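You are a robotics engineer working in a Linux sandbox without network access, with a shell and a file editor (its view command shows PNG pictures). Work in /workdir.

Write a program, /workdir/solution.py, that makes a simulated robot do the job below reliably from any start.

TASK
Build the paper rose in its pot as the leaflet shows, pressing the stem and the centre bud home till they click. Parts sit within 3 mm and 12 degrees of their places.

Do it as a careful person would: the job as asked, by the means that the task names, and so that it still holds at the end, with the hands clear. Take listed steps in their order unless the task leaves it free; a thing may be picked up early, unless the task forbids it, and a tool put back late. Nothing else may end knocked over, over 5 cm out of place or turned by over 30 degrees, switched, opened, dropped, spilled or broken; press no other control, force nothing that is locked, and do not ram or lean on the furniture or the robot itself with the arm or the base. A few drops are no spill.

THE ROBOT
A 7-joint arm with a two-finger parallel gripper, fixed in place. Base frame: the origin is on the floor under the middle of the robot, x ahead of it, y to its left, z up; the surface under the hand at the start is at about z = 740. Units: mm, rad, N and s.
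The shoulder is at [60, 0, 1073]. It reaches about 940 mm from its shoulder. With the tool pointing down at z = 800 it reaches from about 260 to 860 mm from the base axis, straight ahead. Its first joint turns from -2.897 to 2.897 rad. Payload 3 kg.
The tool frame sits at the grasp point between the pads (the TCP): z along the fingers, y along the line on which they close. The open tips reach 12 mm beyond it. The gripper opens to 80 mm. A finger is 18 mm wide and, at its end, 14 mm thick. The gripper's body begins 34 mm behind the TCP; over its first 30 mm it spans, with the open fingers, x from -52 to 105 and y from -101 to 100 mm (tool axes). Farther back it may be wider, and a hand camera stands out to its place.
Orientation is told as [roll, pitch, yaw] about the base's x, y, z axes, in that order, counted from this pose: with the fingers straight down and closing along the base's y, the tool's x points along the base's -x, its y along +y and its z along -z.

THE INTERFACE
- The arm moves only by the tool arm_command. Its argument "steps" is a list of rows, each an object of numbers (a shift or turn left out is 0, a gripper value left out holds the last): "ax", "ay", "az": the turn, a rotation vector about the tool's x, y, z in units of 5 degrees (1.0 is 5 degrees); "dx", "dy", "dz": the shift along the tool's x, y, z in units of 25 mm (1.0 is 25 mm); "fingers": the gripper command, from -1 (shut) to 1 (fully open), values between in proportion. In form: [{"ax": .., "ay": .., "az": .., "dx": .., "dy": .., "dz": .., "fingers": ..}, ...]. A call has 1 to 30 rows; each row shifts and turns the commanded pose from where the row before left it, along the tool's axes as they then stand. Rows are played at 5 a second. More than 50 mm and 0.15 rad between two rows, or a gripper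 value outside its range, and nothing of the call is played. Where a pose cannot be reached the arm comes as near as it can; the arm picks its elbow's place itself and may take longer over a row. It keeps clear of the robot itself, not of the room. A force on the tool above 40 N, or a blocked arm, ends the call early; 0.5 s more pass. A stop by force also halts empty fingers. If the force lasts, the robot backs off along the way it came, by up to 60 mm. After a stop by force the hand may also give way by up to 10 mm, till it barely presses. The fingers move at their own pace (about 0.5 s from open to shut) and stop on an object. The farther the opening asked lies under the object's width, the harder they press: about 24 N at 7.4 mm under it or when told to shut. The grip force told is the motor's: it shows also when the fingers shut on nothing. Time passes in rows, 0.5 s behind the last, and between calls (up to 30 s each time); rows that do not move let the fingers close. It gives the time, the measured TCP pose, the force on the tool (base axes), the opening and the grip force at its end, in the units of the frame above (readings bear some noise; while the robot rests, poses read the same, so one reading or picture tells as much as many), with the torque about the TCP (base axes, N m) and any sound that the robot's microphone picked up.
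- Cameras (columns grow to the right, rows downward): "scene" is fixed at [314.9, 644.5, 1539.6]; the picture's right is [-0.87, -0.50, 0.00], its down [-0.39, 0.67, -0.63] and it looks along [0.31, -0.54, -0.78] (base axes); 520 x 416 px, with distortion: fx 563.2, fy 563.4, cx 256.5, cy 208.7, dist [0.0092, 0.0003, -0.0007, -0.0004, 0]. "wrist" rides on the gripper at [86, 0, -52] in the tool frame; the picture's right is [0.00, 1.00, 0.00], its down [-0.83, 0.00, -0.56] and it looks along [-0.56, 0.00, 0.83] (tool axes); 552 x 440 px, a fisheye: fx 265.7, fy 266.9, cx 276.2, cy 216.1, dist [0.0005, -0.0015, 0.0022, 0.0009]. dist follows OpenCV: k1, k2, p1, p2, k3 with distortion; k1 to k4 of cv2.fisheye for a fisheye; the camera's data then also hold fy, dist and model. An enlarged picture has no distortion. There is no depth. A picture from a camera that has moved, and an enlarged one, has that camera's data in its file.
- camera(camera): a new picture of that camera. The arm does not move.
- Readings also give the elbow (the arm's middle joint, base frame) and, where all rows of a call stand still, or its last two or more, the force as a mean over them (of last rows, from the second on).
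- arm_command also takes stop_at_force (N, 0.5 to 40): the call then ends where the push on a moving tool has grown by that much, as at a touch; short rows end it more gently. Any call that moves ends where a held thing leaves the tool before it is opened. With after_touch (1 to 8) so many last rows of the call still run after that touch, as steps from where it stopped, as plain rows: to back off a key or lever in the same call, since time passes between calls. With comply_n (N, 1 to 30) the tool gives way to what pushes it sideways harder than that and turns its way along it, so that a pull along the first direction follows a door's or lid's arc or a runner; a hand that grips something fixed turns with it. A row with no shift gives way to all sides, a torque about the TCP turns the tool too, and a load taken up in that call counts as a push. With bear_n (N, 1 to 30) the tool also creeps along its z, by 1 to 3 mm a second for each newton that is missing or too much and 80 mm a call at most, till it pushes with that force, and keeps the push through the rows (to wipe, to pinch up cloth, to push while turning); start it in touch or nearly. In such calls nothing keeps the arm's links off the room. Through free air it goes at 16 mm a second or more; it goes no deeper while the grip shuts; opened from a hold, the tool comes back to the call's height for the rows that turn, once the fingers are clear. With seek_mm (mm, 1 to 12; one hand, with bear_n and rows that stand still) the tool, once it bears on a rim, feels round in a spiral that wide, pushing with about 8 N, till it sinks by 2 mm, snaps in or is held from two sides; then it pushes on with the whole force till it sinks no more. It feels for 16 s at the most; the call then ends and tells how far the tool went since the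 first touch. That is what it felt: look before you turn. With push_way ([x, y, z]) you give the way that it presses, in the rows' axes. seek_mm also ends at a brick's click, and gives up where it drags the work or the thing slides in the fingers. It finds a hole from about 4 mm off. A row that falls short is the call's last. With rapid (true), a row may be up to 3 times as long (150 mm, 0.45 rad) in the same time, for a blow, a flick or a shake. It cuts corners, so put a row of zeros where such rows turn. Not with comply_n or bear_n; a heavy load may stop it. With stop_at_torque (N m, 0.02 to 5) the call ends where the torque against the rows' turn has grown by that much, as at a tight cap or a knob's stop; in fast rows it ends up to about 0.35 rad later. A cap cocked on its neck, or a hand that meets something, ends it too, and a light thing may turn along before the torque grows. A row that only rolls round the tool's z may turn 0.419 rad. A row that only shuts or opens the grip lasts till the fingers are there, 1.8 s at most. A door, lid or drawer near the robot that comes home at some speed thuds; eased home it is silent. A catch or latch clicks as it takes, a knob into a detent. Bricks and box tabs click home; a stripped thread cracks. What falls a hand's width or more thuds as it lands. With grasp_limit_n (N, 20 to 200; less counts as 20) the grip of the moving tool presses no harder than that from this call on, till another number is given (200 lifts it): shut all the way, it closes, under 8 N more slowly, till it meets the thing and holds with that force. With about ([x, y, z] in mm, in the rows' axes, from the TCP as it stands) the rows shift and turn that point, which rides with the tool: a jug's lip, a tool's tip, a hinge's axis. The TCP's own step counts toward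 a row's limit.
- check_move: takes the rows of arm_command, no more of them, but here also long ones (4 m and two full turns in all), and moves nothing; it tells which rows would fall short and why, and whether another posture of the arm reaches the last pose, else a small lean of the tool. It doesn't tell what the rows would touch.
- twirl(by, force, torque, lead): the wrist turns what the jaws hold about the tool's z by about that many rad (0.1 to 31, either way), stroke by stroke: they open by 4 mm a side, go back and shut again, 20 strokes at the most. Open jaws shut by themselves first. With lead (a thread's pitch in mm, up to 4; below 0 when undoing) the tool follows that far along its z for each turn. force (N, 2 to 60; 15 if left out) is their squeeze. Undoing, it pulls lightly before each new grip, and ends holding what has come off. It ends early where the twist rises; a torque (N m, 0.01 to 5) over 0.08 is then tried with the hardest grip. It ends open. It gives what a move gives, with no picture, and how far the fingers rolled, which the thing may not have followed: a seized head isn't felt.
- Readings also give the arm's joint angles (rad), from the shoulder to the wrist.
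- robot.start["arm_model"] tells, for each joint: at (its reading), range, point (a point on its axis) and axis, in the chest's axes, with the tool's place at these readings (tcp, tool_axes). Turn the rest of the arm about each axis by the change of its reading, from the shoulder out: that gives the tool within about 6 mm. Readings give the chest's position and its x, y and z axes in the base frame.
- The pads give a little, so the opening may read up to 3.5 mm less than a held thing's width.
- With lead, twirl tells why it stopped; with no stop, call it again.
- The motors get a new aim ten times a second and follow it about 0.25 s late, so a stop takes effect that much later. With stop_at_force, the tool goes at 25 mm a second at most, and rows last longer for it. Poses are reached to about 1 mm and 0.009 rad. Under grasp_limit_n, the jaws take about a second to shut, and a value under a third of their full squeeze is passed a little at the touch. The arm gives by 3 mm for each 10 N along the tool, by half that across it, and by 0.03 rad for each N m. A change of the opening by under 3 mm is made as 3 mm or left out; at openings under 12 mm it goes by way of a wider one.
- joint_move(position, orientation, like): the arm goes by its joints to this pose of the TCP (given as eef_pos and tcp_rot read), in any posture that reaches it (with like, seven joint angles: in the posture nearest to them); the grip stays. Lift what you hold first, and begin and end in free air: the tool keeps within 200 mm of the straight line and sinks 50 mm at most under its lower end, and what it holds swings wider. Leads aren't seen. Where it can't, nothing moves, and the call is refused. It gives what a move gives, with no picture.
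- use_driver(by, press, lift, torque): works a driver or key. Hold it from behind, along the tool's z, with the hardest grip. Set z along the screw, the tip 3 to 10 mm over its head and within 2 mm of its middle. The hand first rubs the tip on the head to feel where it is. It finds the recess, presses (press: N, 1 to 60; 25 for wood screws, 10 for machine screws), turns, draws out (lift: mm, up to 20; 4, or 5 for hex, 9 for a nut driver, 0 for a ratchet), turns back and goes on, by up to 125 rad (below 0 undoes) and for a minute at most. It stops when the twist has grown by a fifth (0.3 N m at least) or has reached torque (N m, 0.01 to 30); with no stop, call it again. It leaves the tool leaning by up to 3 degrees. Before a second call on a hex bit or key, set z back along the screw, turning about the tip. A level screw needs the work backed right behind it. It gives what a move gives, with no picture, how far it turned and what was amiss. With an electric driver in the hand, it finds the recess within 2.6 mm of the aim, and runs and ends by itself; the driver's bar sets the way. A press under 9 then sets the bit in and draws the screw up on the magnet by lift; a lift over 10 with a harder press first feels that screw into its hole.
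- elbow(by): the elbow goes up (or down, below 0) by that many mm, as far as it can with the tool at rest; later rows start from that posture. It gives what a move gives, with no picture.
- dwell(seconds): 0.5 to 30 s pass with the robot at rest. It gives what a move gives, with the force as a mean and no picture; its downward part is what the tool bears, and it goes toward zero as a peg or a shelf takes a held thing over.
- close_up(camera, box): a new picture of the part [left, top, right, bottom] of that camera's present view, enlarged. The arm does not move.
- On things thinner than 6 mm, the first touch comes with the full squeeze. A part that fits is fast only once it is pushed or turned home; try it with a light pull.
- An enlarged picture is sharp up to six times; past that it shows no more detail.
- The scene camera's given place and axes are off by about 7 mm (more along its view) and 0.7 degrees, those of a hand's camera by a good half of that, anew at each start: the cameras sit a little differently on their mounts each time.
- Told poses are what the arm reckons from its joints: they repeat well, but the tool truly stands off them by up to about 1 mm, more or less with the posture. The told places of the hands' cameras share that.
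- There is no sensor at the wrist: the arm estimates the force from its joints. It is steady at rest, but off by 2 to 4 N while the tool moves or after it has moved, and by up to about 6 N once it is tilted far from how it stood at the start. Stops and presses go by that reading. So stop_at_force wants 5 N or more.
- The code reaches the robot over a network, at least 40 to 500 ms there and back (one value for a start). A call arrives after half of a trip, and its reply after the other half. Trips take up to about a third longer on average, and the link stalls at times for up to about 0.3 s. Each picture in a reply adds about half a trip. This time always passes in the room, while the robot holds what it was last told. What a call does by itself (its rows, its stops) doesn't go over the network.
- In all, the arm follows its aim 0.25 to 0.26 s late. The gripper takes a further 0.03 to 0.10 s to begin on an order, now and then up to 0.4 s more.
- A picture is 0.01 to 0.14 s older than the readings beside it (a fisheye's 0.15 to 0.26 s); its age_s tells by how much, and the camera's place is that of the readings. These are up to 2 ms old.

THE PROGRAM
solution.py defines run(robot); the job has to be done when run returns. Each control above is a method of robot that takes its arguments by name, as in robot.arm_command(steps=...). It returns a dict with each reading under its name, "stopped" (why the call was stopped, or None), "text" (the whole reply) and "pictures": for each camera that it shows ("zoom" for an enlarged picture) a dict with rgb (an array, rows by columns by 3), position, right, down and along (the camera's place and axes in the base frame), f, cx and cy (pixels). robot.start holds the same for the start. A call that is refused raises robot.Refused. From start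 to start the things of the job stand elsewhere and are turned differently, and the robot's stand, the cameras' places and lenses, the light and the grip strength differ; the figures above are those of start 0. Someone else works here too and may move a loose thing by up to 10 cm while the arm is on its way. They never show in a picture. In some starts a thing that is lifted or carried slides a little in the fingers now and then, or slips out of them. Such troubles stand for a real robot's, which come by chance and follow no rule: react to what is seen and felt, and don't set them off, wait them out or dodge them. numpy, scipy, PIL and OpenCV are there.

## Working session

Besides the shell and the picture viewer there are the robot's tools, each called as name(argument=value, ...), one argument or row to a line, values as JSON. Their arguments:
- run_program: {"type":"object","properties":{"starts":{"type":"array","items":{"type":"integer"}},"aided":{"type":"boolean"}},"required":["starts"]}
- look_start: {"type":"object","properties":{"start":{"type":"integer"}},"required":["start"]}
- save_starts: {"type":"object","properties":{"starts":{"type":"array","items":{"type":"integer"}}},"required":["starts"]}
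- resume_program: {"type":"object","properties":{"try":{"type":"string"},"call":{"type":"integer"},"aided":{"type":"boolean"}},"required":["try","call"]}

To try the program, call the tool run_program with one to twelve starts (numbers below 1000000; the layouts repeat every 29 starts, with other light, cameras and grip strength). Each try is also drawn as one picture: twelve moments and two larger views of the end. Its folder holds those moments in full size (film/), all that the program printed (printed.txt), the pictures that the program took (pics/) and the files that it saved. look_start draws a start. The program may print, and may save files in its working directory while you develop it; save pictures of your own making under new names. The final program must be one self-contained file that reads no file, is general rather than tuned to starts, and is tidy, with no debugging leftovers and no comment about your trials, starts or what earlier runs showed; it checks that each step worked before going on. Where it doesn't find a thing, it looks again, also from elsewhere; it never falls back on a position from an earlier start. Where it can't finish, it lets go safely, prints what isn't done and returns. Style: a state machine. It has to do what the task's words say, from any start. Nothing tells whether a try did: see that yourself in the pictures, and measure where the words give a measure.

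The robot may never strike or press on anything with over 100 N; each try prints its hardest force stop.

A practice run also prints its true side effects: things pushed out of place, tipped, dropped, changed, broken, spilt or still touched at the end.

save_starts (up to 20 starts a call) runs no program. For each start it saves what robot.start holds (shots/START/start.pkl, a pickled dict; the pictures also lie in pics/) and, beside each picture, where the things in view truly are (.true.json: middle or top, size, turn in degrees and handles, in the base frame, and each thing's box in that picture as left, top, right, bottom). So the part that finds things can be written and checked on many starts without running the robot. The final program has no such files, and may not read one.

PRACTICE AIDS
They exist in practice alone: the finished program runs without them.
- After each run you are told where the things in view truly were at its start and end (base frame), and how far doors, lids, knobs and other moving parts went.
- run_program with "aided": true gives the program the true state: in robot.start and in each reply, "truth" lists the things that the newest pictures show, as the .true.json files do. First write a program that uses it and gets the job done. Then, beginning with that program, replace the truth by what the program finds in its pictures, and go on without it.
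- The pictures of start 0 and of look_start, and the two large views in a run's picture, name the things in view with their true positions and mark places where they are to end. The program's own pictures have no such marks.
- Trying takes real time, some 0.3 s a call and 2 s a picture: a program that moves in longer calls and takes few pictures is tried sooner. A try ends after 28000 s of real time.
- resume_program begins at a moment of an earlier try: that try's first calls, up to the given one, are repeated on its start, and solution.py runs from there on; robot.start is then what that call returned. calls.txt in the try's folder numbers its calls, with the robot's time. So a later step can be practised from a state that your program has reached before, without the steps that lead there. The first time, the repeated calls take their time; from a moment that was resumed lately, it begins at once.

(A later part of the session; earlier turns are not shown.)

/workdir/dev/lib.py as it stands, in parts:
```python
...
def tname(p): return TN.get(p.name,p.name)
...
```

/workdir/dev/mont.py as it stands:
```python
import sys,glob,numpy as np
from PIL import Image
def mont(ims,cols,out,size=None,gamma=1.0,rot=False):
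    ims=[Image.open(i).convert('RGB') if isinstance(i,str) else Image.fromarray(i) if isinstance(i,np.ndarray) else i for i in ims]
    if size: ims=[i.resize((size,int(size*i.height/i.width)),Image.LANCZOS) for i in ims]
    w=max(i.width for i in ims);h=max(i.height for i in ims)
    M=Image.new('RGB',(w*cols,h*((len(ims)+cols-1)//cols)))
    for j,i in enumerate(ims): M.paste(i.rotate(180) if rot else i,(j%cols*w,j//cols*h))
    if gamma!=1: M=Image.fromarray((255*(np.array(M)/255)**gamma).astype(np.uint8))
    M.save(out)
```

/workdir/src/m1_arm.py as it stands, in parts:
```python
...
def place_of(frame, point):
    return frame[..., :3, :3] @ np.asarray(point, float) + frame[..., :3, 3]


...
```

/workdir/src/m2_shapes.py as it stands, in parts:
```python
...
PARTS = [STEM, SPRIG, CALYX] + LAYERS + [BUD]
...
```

```bash
cd /workdir; cut -c1-230 runs/021_start1/trace.txt | grep -v "call "; echo; cut -c1-260 runs/021_start0/trace.txt | sed -n '/aim deep/,$p' | head -90
```

```text
0 t11 find_board stem cpu1.0 w80.0 tilt+15  
13 t30 calibrate stem cpu4.6 w80.0 tilt+0 [pot q0.63 -3.5,0.9,0.0 -0,-0,-0] 
33 t44 survey stem cpu0.8 w80.0 tilt+15  
45 t52 locate stem cpu0.4 w80.0 tilt+0 [tip q0.95 -0.8,-0.4,-0.9 -0,-0,0] 
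53 t59 reach stem cpu1.6 w13.7 tilt+0 [ste q0.90 -0.7,0.5,-0.2 -0,-0,1] 
58 t69 grasp stem cpu0.0 w5.4 tilt+0  
67 t70 inspect stem cpu0.1 w5.4 tilt+0 [ste q0.96 0.0,0.5,0.5 0,-0,-0] 
69 t78 aim stem cpu0.6 w5.4 tilt+1 [pot q0.80 -0.0,0.1,-0.1 -0,-0,-0] 
78 t89 thread stem cpu0.3 w5.4 tilt+1 [ste q0.96 -0.3,0.0,0.2 -0,0,0] [ste q0.97 -0.2,-0.0,0.0 0,-1,0] 
87 t91 push_stem stem cpu0.0 w5.4 tilt+1  
88 t94 release stem cpu0.1 w13.3 tilt+1  
90 t100 verify stem cpu0.4 w13.3 tilt+0 [tip q0.93 0.2,0.5,-1.0 -0,-0,0] 
98 t107 locate centr cpu3.5 w13.3 tilt+0 [cen q0.87 -0.2,0.2,-2.0 -2,0,0] 
106 t117 locate leaf  cpu1.4 w13.3 tilt-15 [lea q0.95 0.5,1.1,-3.1 20,12,1] 
114 t128 reach leaf  cpu2.0 w21.4 tilt+5 [lea q0.94 0.1,-0.1,-0.4 -0,-1,-0] 
119 t139 grasp leaf  cpu0.0 w13.0 tilt+5  
129 t140 inspect leaf  cpu0.1 w13.0 tilt+5 [lea q0.92 -0.9,0.9,0.4 -0,-0,-0] 
131 t149 aim leaf  cpu0.7 w13.0 tilt+5 [tip q0.94 -0.1,-0.1,-0.0 -0,0,0] 
140 t185 thread leaf  cpu1.0 w13.0 tilt+3 [lea q0.89 -0.3,0.1,0.2 0,0,1] [lea q0.91 -0.1,-0.1,0.0 -0,0,-0] [lea q0.90 0.0,0.0,-0.1 0,2,0] [lea q0.91 0.1,0.1,-0.0 0,-0,0] [lea q0.89 -0.1,-0.1,-0.0 -0,-0,-0] 
172 t187 release leaf  cpu0.0 w21.0 tilt+3  
174 t193 verify leaf  cpu0.3 w21.0 tilt+0 [lea q0.94 -0.1,-0.4,-0.6 0,0,-0] 
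182 t201 locate calyx cpu2.0 w21.0 tilt+0 [cal q0.97 -0.0,-0.3,0.1 -18,-6,-6] 
190 t208 reach calyx cpu1.4 w49.0 tilt+0 [cal q0.97 -0.6,0.1,-0.3 0,0,0] 
195 t219 grasp calyx cpu0.0 w38.9 tilt+0  
205 t220 inspect calyx cpu0.1 w38.9 tilt+0 [cal q0.93 -1.5,0.2,0.7 -1,-1,-0] 
207 t228 aim calyx cpu0.5 w38.9 tilt+2 [tip q0.94 -0.5,-0.5,0.1 -0,0,0] 
216 t253 thread calyx cpu0.6 w38.9 tilt+1 [cal q0.91 -0.4,0.0,0.2 0,0,-0] [cal q0.91 -0.0,-0.0,0.0 0,0,0] [cal q0.91 -0.1,0.0,-0.0 0,-0,0] 
240 t255 release calyx cpu0.1 w46.8 tilt+1  
242 t261 verify calyx cpu0.5 w46.8 tilt+0 [cal q0.81 -0.3,-0.5,-0.5 -0,0,2] 
250 t267 locate white cpu2.0 w46.8 tilt-0 [whi q0.71 0.6,0.5,-0.6 6,-3,24] 
258 t274 reach white cpu1.2 w68.8 tilt+0 [whi q0.79 -0.4,-0.3,-0.4 -1,0,1] 
263 t285 grasp white cpu0.0 w57.1 tilt+0  
273 t286 inspect white cpu0.2 w57.1 tilt+0 [whi q0.68 -1.0,-0.2,0.8 -0,-0,-0] 
275 t293 aim white cpu0.7 w57.1 tilt-0 [tip q0.92 -0.4,-0.5,0.1 -0,0,0] 
284 t310 thread white cpu0.7 w57.1 tilt-0 [whi q0.70 0.0,-0.1,-0.0 0,-0,1] [whi q0.68 0.5,-0.2,-0.1 -0,0,0] 
299 t312 release white cpu0.1 w65.1 tilt-0  
301 t318 verify white cpu0.6 w65.1 tilt+0 [whi q0.77 -0.3,-0.5,0.1 0,-0,-0] 
309 t326 locate cream cpu2.4 w65.1 tilt+0 [cre q0.79 0.4,-0.3,0.1 -0,-0,-0] 
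317 t338 reach cream cpu1.4 w60.1 tilt+0 [cre q0.83 0.4,0.4,-0.2 0,0,-2] 
322 t349 grasp cream cpu0.0 w49.4 tilt+0  
332 t350 inspect cream cpu0.2 w49.4 tilt+0 [cre q0.73 -1.8,-0.8,0.3 2,-0,0] 
334 t361 aim cream cpu0.8 w49.4 tilt+2 [tip q0.93 -0.3,-0.5,0.2 -0,0,0] 
343 t383 thread cream cpu0.9 w49.4 tilt+2 [cre q0.73 -0.2,0.0,0.2 0,-0,-0] [cre q0.73 -0.2,-0.0,0.1 -0,-0,-0] [cre q0.74 -0.1,-0.0,-0.0 -0,-0,0] 
365 t385 release cream cpu0.1 w57.4 tilt+2  
367 t390 verify cream cpu0.7 w57.4 tilt-0 [cre q0.80 -0.3,-1.1,0.2 -0,-0,2] 
375 t397 locate pale  cpu2.2 w57.4 tilt-0 [pal q0.81 -0.7,-0.1,-0.4 -2,9,17] 
383 t404 reach pale  cpu1.3 w52.4 tilt-0 [pal q0.83 -0.1,-0.6,-0.1 -0,-0,3] 
388 t415 grasp pale  cpu0.0 w40.4 tilt-0  
397 t416 inspect pale  cpu0.1 w40.4 tilt-0 [pal q0.72 -0.5,0.7,-0.2 -1,0,1] 
399 t425 aim pale  cpu0.7 w40.4 tilt-1 [tip q0.92 -0.5,-0.4,0.1 -0,-0,0] 
408 t438 thread pale  cpu0.7 w40.2 tilt-1 [pal q0.75 -0.2,0.1,0.0 0,0,0] [pal q0.79 -0.5,0.0,0.3 -0,0,-0] 
421 t440 release pale  cpu0.1 w48.1 tilt-1  
423 t446 verify pale  cpu0.7 w48.1 tilt-0 [pal q0.83 -0.8,-0.7,-0.0 0,-0,-2] 
431 t452 locate deep  cpu1.7 w48.1 tilt-0 [dee q0.82 -0.1,0.3,0.2 -0,0,1] 
439 t459 reach deep  cpu1.1 w43.2 tilt+1 [dee q0.87 -0.1,-0.1,0.0 -0,-0,-1] 
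444 t470 grasp deep  cpu0.0 w32.9 tilt+0  
454 t471 inspect deep  cpu0.1 w32.9 tilt+0 [dee q0.74 -1.0,0.3,0.6 1,-1,0] 
456 t479 aim deep  cpu0.6 w32.9 tilt+1 [tip q0.94 -0.3,-0.6,0.1 -0,0,0] 
465 t500 thread deep  cpu1.0 w32.9 tilt+2 [dee q0.79 -0.1,-0.1,-0.0 1,-0,1] [dee q0.78 -0.0,0.0,0.1 -0,-0,-0] [dee q0.76 -0.2,-0.1,0.0 0,-1,0] 
487 t502 release deep  cpu0.1 w40.9 tilt+2  
489 t508 verify deep  cpu1.1 w40.9 tilt+0 [dee q0.81 -0.2,-0.6,0.2 -1,1,2] 
497 t515 locate red p cpu2.4 w40.9 tilt-0 [red q0.84 -0.1,-0.0,0.1 -0,-0,-2] 
505 t522 reach red p cpu1.3 w35.9 tilt+0 [red q0.86 -0.5,-0.8,0.2 0,-0,-0] 
510 t533 grasp red p cpu0.0 w24.9 tilt+0  
519 t534 inspect red p cpu0.1 w24.9 tilt+0 [red q0.85 -0.2,0.7,0.2 -1,-0,-1] 
521 t542 aim red p cpu0.7 w24.9 tilt+1 [tip q0.94 -0.5,-0.4,-0.0 -0,-0,0] 
530 t564 thread red p cpu1.0 w24.9 tilt+2 [red q0.82 -0.0,0.0,0.0 -1,-0,0] [red q0.80 -0.1,-0.0,0.1 0,0,-0] [red q0.82 -0.1,-0.1,0.0 -0,0,-0] 
552 t566 release red p cpu0.0 w32.9 tilt+2  
554 t571 verify red p cpu1.0 w32.9 tilt+0 [red q0.83 -0.4,-0.7,-0.2 -0,-0,-1] 
562 t579 locate centr cpu1.0 w32.9 tilt+0 [cen q0.93 -0.7,-0.2,-2.1 -9,18,-2] 
570 t584 reach centr cpu1.5 w24.9 tilt-2 [cen q0.94 -0.6,-0.5,-0.1 0,0,0] 
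575 t596 grasp centr cpu0.0 w15.8 tilt-2  
585 t597 inspect centr cpu0.1 w15.8 tilt-2 [cen q0.99 -0.3,0.4,0.6 -0,-2,-0] 
587 t605 aim centr cpu0.7 w15.8 tilt+2 [tip q0.92 -0.5,-0.3,0.0 -0,0,0] 
596 t620 thread centr cpu0.5 w15.8 tilt+1 [cen q0.99 -0.2,-0.0,0.2 -0,0,0] [cen q0.87 -0.8,-0.2,-1.3 -1,0,-1] 
611 t622 release centr cpu0.0 w23.8 tilt+1  
613 t632 press centr cpu0.1 w40.0 tilt-0  
620 t638 verify centr cpu0.6 w40.0 tilt+0 [cen q0.85 -0.7,-0.1,0.0 0,-0,-1] 

481 t515 aim deep  cpu0.8 w32.8 tilt-1 [tip q0.91 -0.2,-0.3,-0.2 0,-0,0] 
      call 525 {'stop_at_force': 6} z897.4 ["stopped in row 8: the force on the tool changed by as much as was asked; the commanded pose now lies on the row's line, as far along as the tool got"]
      call 536 {'stop_at_force': 6} z895.7 ["stopped in row 10: the force on the tool changed by as much as was asked; the commanded pose now lies on the row's line, as far along as the tool got"]
      call 545 {'stop_at_force': 6} z895.6 ["stopped in row 10: the force on the tool changed by as much as was asked; the commanded pose now lies on the row's line, as far along as the tool got"]
      call 574 {'stop_at_force': 6} z896.9 ["stopped in row 10: the force on the tool changed by as much as was asked; the commanded pose now lies on the row's line, as far along as the tool got"]
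      call 606 {'stop_at_force': 6} z895.5 ["stopped in row 10: the force on the tool changed by as much as was asked; the commanded pose now lies on the row's line, as far along as the tool got"]
      call 634 {'stop_at_force': 6} z896.6 ["stopped in row 10: the force on the tool changed by as much as was asked; the commanded pose now lies on the row's line, as far along as the tool got"]
      call 644 {'stop_at_force': 6} z895.6 ["stopped in row 10: the force on the tool changed by as much as was asked; the commanded pose now lies on the row's line, as far along as the tool got"]
490 t720 thread deep  cpu5.9 w32.5 tilt-10 [dee q0.73 -0.1,0.2,-0.1 -1,-0,-0] [dee q0.75 -0.2,0.0,0.1 -1,-0,0] [dee q0.76 -0.2,-0.1,0.2 0,-0,0] [dee q0.76 0.2,0.0,-0.1 -0,-0,-0] [dee q0.75 -0.1,-0.0,0.0 0,-0,0] [dee q0.76 -0.1,0.0,0.1 -0,0,0] [dee q0.78 0.4,-0
703 t722 recover deep  cpu0.1 w32.5 tilt-10  
705 t723 inspect deep  cpu0.1 w32.5 tilt-10 [dee q0.77 -0.4,-0.1,0.2 -1,4,1] 
707 t723 aim deep  cpu0.7 w32.5 tilt-10  
707 t737 put_down deep  cpu0.9 w40.3 tilt-15  
713 t742 locate deep  cpu2.4 w40.3 tilt+0 [dee q0.82 -0.0,0.1,0.1 0,0,-5] 
721 t750 reach deep  cpu1.5 w43.4 tilt+0 [dee q0.87 0.5,-0.3,0.1 0,0,1] 
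726 t762 grasp deep  cpu0.0 w33.0 tilt-0  
736 t763 inspect deep  cpu0.2 w33.0 tilt-0 [dee q0.74 -0.5,0.7,-0.3 -1,1,1] 
738 t773 aim deep  cpu0.8 w33.0 tilt-2 [tip q0.89 -0.2,-0.0,-0.2 -0,0,0] 
      call 764 {'stop_at_force': 6} z897.0 ["stopped in row 9: the force on the tool changed by as much as was asked; the commanded pose now lies on the row's line, as far along as the tool got"]
747 t811 thread deep  cpu1.3 w32.8 tilt-3 [dee q0.76 -0.4,0.2,0.1 -2,-1,-0] [dee q0.76 -0.2,-0.0,0.1 0,-0,0] [dee q0.77 0.2,0.0,-0.2 -0,0,-0] [dee q0.76 -0.1,-0.0,0.1 0,0,0] [dee q0.75 -0.1,0.1,0.0 0,0,-0] 
787 t813 release deep  cpu0.0 w40.8 tilt-3  
789 t819 verify deep  cpu0.9 w40.8 tilt+0 [dee q0.82 -0.6,-0.6,0.3 -0,-0,0] 
797 t826 locate red p cpu2.5 w40.8 tilt+0 [red q0.83 0.5,0.4,-0.2 5,-4,2] 
805 t838 reach red p cpu1.7 w35.9 tilt+20 [red q0.89 -0.2,-0.5,0.4 0,-1,2] 
810 t849 grasp red p cpu0.0 w24.7 tilt+20  
820 t850 inspect red p cpu0.2 w24.7 tilt+20 [red q0.89 -0.5,-0.0,-0.2 0,-1,0] 
822 t860 aim red p cpu0.7 w24.7 tilt+20 [tip q0.92 -0.2,-0.3,-0.1 -0,0,0] 
831 t878 thread red p cpu0.9 w24.7 tilt+20 [red q0.87 -0.3,0.1,0.2 1,0,0] [red q0.88 -0.1,0.0,0.0 0,0,-0] [red q0.88 0.0,-0.0,-0.0 -0,0,-0] 
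849 t880 release red p cpu0.1 w32.5 tilt+20  
851 t886 verify red p cpu0.8 w32.5 tilt+0 [red q0.81 0.1,0.0,-0.2 0,-0,-1] 
859 t892 locate centr cpu1.0 w32.5 tilt+0 [cen q0.91 0.8,-0.3,0.2 3,10,1] 
867 t900 reach centr cpu1.8 w24.7 tilt-18 [cen q0.97 -0.4,0.2,-0.3 0,1,-0] 
872 t909 grasp centr cpu0.0 w15.9 tilt-18  
879 t910 inspect centr cpu0.1 w15.9 tilt-18 [cen q0.96 -0.1,1.0,0.3 -0,1,-1] 
881 t910 aim centr cpu0.6 w15.9 tilt-18  
881 t920 put_down centr cpu0.6 w23.9 tilt-20  
887 t927 locate centr cpu1.2 w23.9 tilt+0 [cen q0.95 0.7,0.2,-0.5 -2,-2,14] 
895 t936 reach centr cpu0.8 w23.9 tilt+16 [cen q0.93 -0.2,-0.5,-0.1 0,-0,0] 
900 t947 grasp centr cpu0.0 w15.6 tilt+16  
909 t948 inspect centr cpu0.1 w15.6 tilt+16 [cen q0.92 -0.4,0.4,0.4 1,-2,-1] 
      check: would fall short: row 2, 3 (row 2: joint 6 at its end (1 is at the shoulder); short by 9.0 mm and 0.0 rad; another posture of the arm reaches the last pose)
      check: would fall short: row 3, 4 (row 3: joint 6 at its end (1 is at the shoulder); short by 15.0 mm and 0.0 rad; another posture of the arm reaches the last pose)
      check: would fall short: row 3, 4 (row 3: joint 6 at its end (1 is at the shoulder); short by 15.0 mm and 0.0 rad; another posture of the arm reaches the last pose)
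      check: would fall short: row 2, 3 (row 2: joint 6 at its end (1 is at the shoulder); short by 15.0 mm and 0.0 rad; another posture of the arm reaches the last pose)
      check: would fall short: row 3, 4 (row 3: joint 6 at its end (1 is at the shoulder); short by 25.0 mm and 0.0 rad; another posture of the arm reaches the last pose)
      check: would fall short: row 4, 5 (row 4: joint 6 at its end (1 is at the shoulder); short by 14.0 mm and 0.0 rad; another posture of the arm reaches the last pose)
911 t972 aim centr cpu0.9 w15.6 tilt-69  SETBACK no viewpoint is in reach
943 t973 recover centr cpu0.1 w15.6 tilt-68  
944 t974 inspect centr cpu0.1 w15.6 tilt-68 [cen q0.93 -0.1,0.0,0.1 0,-0,0] 
      check: would fall short: row 6, 8 (row 6: joint 6 at its end (1 is at the shoulder); short by 11.0 mm and 0.017 rad; another posture of the arm reaches the last pose)
946 t981 aim centr cpu2.2 w15.6 tilt-69 [tip q0.00 0.0,0.0,0.0 0,0,0] [ros q0.64 -0.5,-0.0,0.1 0,-0,0] 
      call 968 {} z907.7 ['stops so far: 1, the hardest at 40 N', 'stopped in row 6: the force on the tool passed its limit at 40 N (the readings are from after the stop); the commanded pose is now the measured one']
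956 t996 thread centr cpu0.8 w15.6 tilt-102 [cen q0.42 0.4,0.1,-0.1 0,0,-0] [cen q0.31 -0.8,0.5,-1.0 -1,-1,0] [cen q0.42 -1.1,0.2,-2.7 0,7,0] [cen q0.43 -0.5,0.0,-2.2 0,4,0] [cen q0.43 0.1,-0.0,-1.1 0,2,0] [cen q0.43 0.8,0.0,0.6 0,-3,-0] [cen q0.43 -1.3,-0.5,-
968 t1000 recover centr cpu0.0 w15.6 tilt-102  
970 t1001 inspect centr cpu0.7 w15.6 tilt-102 [cen q0.35 0.3,-1.0,0.4 -0,1,-2] [cen q0.92 0.2,-0.8,-0.2 0,-0,-1] [cen q0.89 -0.3,-0.8,1.1 0,-8,-1] [cen q0.58 -0.5,-0.6,2.1 0,-6,-2] [cen q0.37 -0.1,0.1,-0.4 -0,3,-0] [cen q0.43 -1.6,-1.0,-1.4 -0,2,-2] [cen q0.49
972 t1008 aim centr cpu2.1 w15.6 tilt-69 [tip q0.00 0.0,0.0,0.0 0,0,0] [ros q0.60 2.6,3.3,0.2 0,-0,0] 
      call 993 {} z905.3 ['stops so far: 2, the hardest at 40 N', 'stopped in row 6: the force on the tool passed its limit at 40 N (the readings are from after the stop); the commanded pose is now the measured one']
981 t1023 thread centr cpu0.9 w15.6 tilt-100 [cen q0.36 0.6,-0.0,-0.1 -0,1,0] [cen q0.22 -0.1,0.5,-0.2 -1,0,1] [cen q0.26 -0.9,0.1,-3.0 -0,7,-0] [cen q0.34 0.2,-0.0,-2.1 0,6,0] [cen q0.35 0.4,-0.0,-0.9 0,3,0] [cen q0.36 0.7,-0.0,0.6 -0,-3,0] [cen q0.36 -0.9,-0
993 t1026 recover centr cpu0.0 w15.6 tilt-100  
      call 1000 {'stop_at_force': 6} z769.1 ['stops so far: 2, the hardest at 40 N', "stopped in row 8: the force on the tool changed by as much as was asked; the commanded pose now lies on the row's line, as far along as the tool got"]
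995 t1040 put_down centr cpu0.5 w23.7 tilt-20  
1002 t1046 locate centr cpu0.9 w23.7 tilt+0 [cen q0.91 0.7,0.0,-0.5 2,13,-2] 
1010 t1051 reach centr cpu0.7 w23.7 tilt+19 [cen q0.95 0.2,-0.6,-0.2 0,0,0] 
1015 t1062 grasp centr cpu0.0 w15.6 tilt+19  
1024 t1063 inspect centr cpu0.1 w15.6 tilt+19 [cen q0.93 -0.6,-0.0,0.4 0,1,0] 
1026 t1076 aim centr cpu2.2 w15.6 tilt-70 [tip q0.00 0.0,0.0,0.0 0,0,0] [ros q0.61 3.1,3.7,0.2 0,-0,0] 
      call 1048 {} z906.4 ['stops so far: 3, the hardest at 40 N', 'stopped in row 6: the force on the tool passed its limit at 40 N (the readings are from after the stop); the commanded pose is now the measured one']
1036 t1090 thread centr cpu0.9 w15.6 tilt-99 [cen q0.39 0.6,-0.0,-0.1 0,-1,0] [cen q0.36 -2.4,-0.3,-3.4 1,-0,-1] [cen q0.34 -1.9,-0.1,-2.7 0,5,-1] [cen q0.31 -2.1,0.0,-2.8 0,3,-0] [cen q0.37 0.5,-0.0,-0.8 0,3,1] [cen q0.36 1.0,-0.0,0.7 -0,-3,0] [cen q0.47 -1.4
1048 t1093 recover centr cpu0.1 w15.6 tilt-99  
1050 t1094 inspect centr cpu1.0 w15.6 tilt-99 [cen q0.40 -0.9,0.4,-1.1 1,3,2] [cen q0.93 1.2,0.6,0.2 1,-1,-0] [cen q0.85 0.7,0.5,1.2 1,-9,-0] [cen q0.60 0.2,0.4,2.8 0,-7,0] [cen q0.39 -0.5,-0.7,-0.7 0,-0,1] [cen q0.47 -1.1,-0.5,-1.4 -0,2,-0] [cen q0.46 -0.7,-0
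1052 t1101 aim centr cpu2.7 w15.6 tilt-70 [tip q0.00 0.0,0.0,0.0 0,0,0] [ros q0.57 3.1,3.7,0.3 0,-0,0] 
      call 1067 {} z906.1 ['stops so far: 4, the hardest at 40 N', 'stopped in row 6: the force on the tool passed its limit at 40 N (the readings are from after the stop); the commanded pose is now the measured one']
1061 t1110 thread centr cpu1.0 w15.6 tilt-101 [cen q0.39 0.9,0.0,-0.4 0,-1,0] [cen q0.29 -2.3,0.3,-2.8 -1,-3,1] [cen q0.35 -1.8,0.1,-2.5 -0,4,0] [cen q0.38 -2.0,0.2,-3.0 0,4,-1] [cen q0.40 0.6,0.0,-1.0 1,3,0] [cen q0.36 1.0,-0.1,0.6 -0,-2,0] [cen q0.44 -1.4,-0
1067 t1113 recover centr cpu0.1 w15.6 tilt-102  
1069 t1114 inspect centr cpu0.8 w15.6 tilt-101 [cen q0.39 0.4,-0.9,0.6 -0,0,-1] [cen q0.93 0.7,-0.5,0.2 1,-1,-1] [cen q0.86 0.2,-0.5,1.4 1,-9,-1] [cen q0.57 0.0,-0.4,2.7 0,-8,-1] [cen q0.37 -0.3,-1.4,-0.7 0,-2,-1] [cen q0.43 -0.9,-0.9,-0.8 -0,1,-2] [cen q0.47 
1071 t1121 aim centr cpu2.2 w15.6 tilt-70 [tip q0.00 0.0,0.0,0.0 0,0,0] [ros q0.51 4.5,5.9,0.5 0,0,0] 
      call 1092 {} z907.4 ['stops so far: 5, the hardest at 44 N', 'stopped in row 1: the force on the tool passed its limit at 44 N (the readings are from after the stop); the commanded pose is now the measured one']
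1080 t1136 thread centr cpu1.1 w15.6 tilt-111 [cen q0.44 0.6,-0.0,-0.3 1,-2,1] [cen q0.35 -1.3,0.5,-1.4 -0,-2,0] [cen q0.39 -0.7,-0.3,-2.4 -0,7,-0] [cen q0.41 -1.2,-0.1,-1.9 0,1,-1] [cen q0.45 0.6,-0.0,-1.0 1,3,1] [cen q0.42 0.9,0.1,0.5 0,-4,-0] [cen q0.41 -0.
1092 t1139 recover centr cpu0.1 w15.6 tilt-112  
      call 1099 {'stop_at_force': 6} z770.4 ['stops so far: 5, the hardest at 44 N', "stopped in row 7: the force on the tool changed by as much as was asked; the commanded pose now lies on the row's line, as far along as the tool got"]
1094 t1152 put_down centr cpu0.7 w23.9 tilt-25  
1101 t1159 locate centr cpu1.0 w23.9 tilt-0 [cen q0.91 0.4,-0.1,-0.1 -1,-9,2] 
1109 t1164 reach centr cpu0.6 w23.9 tilt+19 [cen q0.95 -0.1,-0.3,-0.2 -0,1,0] 
      call 1119 {'stop_at_force': 8} z770.8 ['stops so far: 5, the hardest at 44 N', "stopped in row 8: the force on the tool changed by as much as was asked; the commanded pose now lies on the row's line, as far along as the tool got"]
1114 t1171 grasp centr cpu0.0 w23.9 tilt+19  SETBACK the hand met something on its way to the grip
1119 t1173 recover centr cpu0.1 w23.9 tilt+19  
1121 t1187 survey centr cpu0.8 w23.9 tilt+15  
1133 t1196 locate centr cpu1.3 w23.9 tilt-0 [cen q0.94 0.7,0.0,-0.5 -0,-6,2] 
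1141 t1206 reach centr cpu1.1 w23.9 tilt+17 [cen q0.93 -0.3,-0.3,-0.2 -0,-0,-0] 
      call 1151 {'stop_at_force': 8} z770.9 ['stops so far: 5, the hardest at 44 N', "stopped in row 8: the force on the tool changed by as much as was asked; the commanded pose now lies on the row's line, as far along as the tool got"]
```

View /workdir/runs/021_start0/film.png

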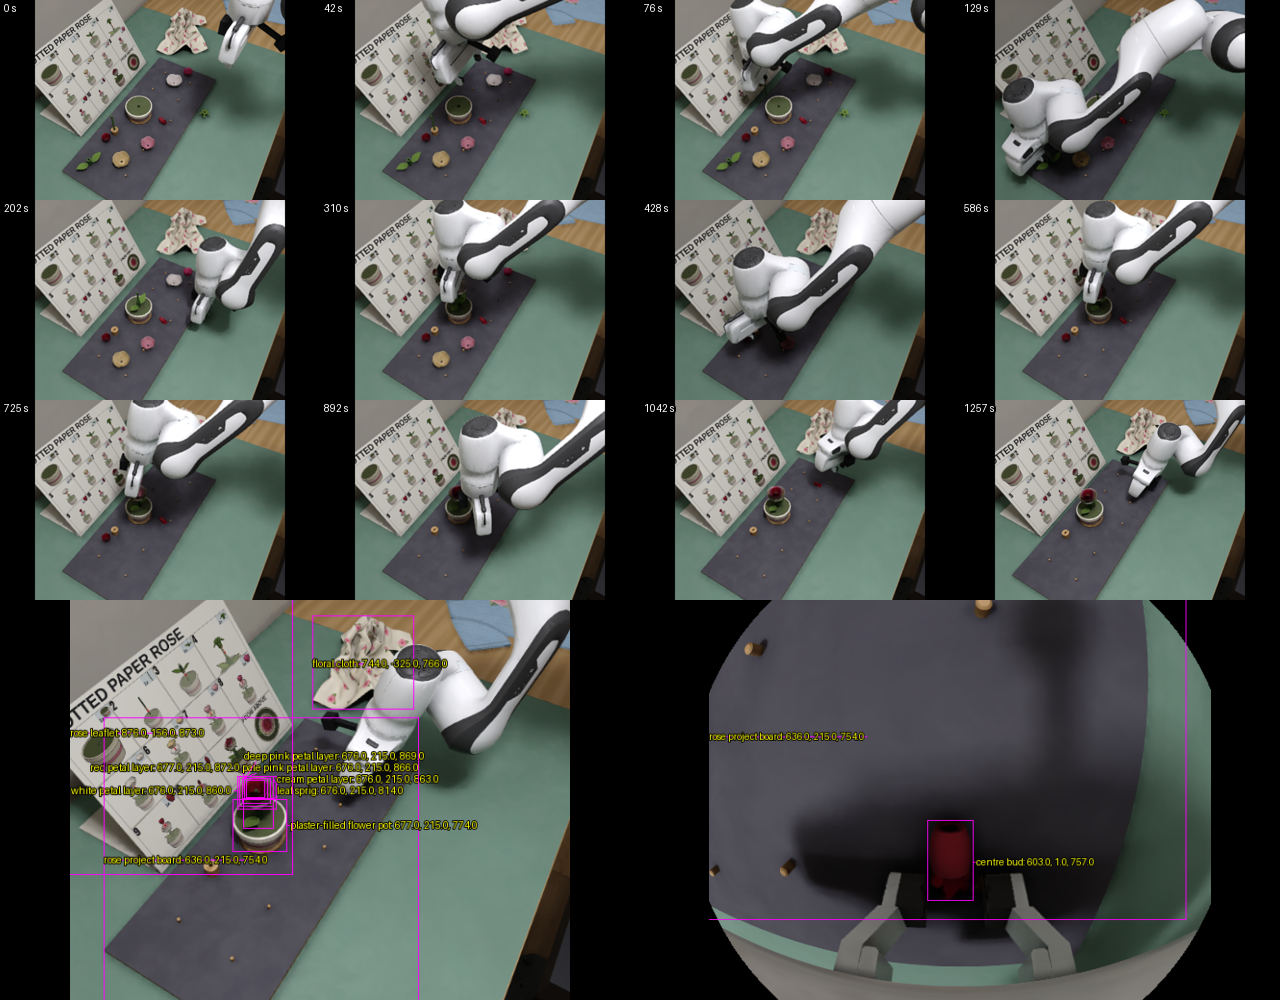

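```bash
cd /workdir/dev; cat > t_log.py <<'EOF'
from lib import *
L=pickle.load(open(sys.argv[1]+'/log.pkl','rb'))
e=[x for x in L if x['state']=='inspect'][3]
print(e['truth']['white petal layer'], e['truth']['rose stem'])
for e in L:
    if e['state'] in('inspect',):
        p=next(p for p in PARTS if p.name==e['part']); t=e['truth'][tname(p)]
        c=place_of(inv(e['tool']),t['centre']); m=place_of(e['hold'],p.shape.middle)
        print(p.name[:5],'true',c.round(1),'est',m.round(1),'err',(m-c).round(1))
EOF
python t_log.py ../runs/021_start1;python t_log.py ../runs/021_start0 | tail -n +2; grep "call " ../runs/021_start1/trace.txt | cut -c1-90
```

```text
{'name': 'white petal layer', 'centre': [715.0, 388.0, 805.0], 'size': [60.0, 60.0, 22.0], 'yaw': -120.0, 'tilt': 0, 'foot_top_z': [794.0, 816.0]} {'name': 'rose stem', 'centre': [577.0, 493.0, 824.0], 'size': [6.0, 6.0, 98.0], 'yaw': 25.0, 'tilt': 0, 'foot_top_z': [775.0, 873.0]}
stem true [-0.8 -0.  42.4] est [-0.7  0.1 42.7] err [0.2 0.1 0.3]
leaf  true [-0.7  0.1 16.6] est [-1.2  0.2 17. ] err [-0.5  0.1  0.4]
calyx true [ 6.5 -0.9  6.4] est [3.5 0.3 7.9] err [-3.   1.2  1.5]
white true [ 0.1  0.6 11.1] est [-1.   0.3 11.6] err [-1.2 -0.3  0.5]
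cream true [-1.   0.2 10.8] est [-2.4 -0.1 11. ] err [-1.3 -0.3  0.2]
pale  true [-0.6  0.3 11.4] est [-0.7  0.4 11.1] err [-0.1  0.1 -0.3]
deep  true [-0.2  0.5 13.7] est [-1.   0.3 14. ] err [-0.8 -0.2  0.3]
red p true [-0.6  0.1 14.9] est [-1.1  0.4 14.5] err [-0.5  0.3 -0.4]
centr true [-0.7  0.3 11.7] est [-0.   0.4 13.2] err [0.7 0.1 1.4]
stem true [-4.2  0.2 43. ] est [-3.7  0.  43.7] err [ 0.5 -0.2  0.7]
leaf  true [ 0.6 -0.2 15.4] est [-0.3  0.1 15.9] err [-1.   0.4  0.5]
calyx true [-7.5 -1.1  7.2] est [-7.6  0.1  8.4] err [-0.1  1.2  1.2]
white true [ 0.6  0.6 11.8] est [-1.2  0.2 11.9] err [-1.8 -0.5  0.1]
cream true [-0.  -0.1 11.4] est [-0.6  0.1 10.8] err [-0.6  0.2 -0.6]
pale  true [ 0.2  0.6 11.9] est [-0.5  0.2 12.3] err [-0.7 -0.4  0.4]
deep  true [-0.1  0.5 13.6] est [ 0.6  0.5 12.3] err [ 0.7 -0.  -1.3]
deep  true [ 2.2  0.6 12.7] est [ 0.8  0.5 12.5] err [-1.4 -0.1 -0.2]
deep  true [-0.3 -0.  13.6] est [-0.3  0.6 13.2] err [ 0.   0.6 -0.4]
red p true [-4.5 -0.6 17.3] est [-3.5  0.  16.5] err [ 1.   0.6 -0.8]
centr true [1.6 0.4 7.1] est [2.1 0.1 7.4] err [ 0.5 -0.3  0.3]
centr true [11.2  0.2 11.7] est [10.1 -0.  12.4] err [-1.1 -0.2  0.6]
centr true [10.8 -0.1 11.7] est [10.  -0.  12.4] err [-0.8  0.1  0.7]
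centr true [10.7 -0.2 11.7] est [10.1 -0.  12.5] err [-0.6  0.2  0.7]
centr true [11.2 -0.4 11.1] est [10.5  0.  12.2] err [-0.7  0.4  1. ]
centr true [10.7 -0.6 12.1] est [10.2  0.  12.7] err [-0.5  0.6  0.6]
centr true [10.9 -0.2 12.4] est [10.4  0.1 12.6] err [-0.5  0.3  0.1]
      call 88 {'stop_at_force': 20} z866.1 ['heard: snap']
      call 161 {'stop_at_force': 6} z902.3 ["stopped in row 13: the force on the tool chan
      call 618 {'stop_at_force': 12} z908.0 ['heard: snap', "stopped in row 21: the force 
```

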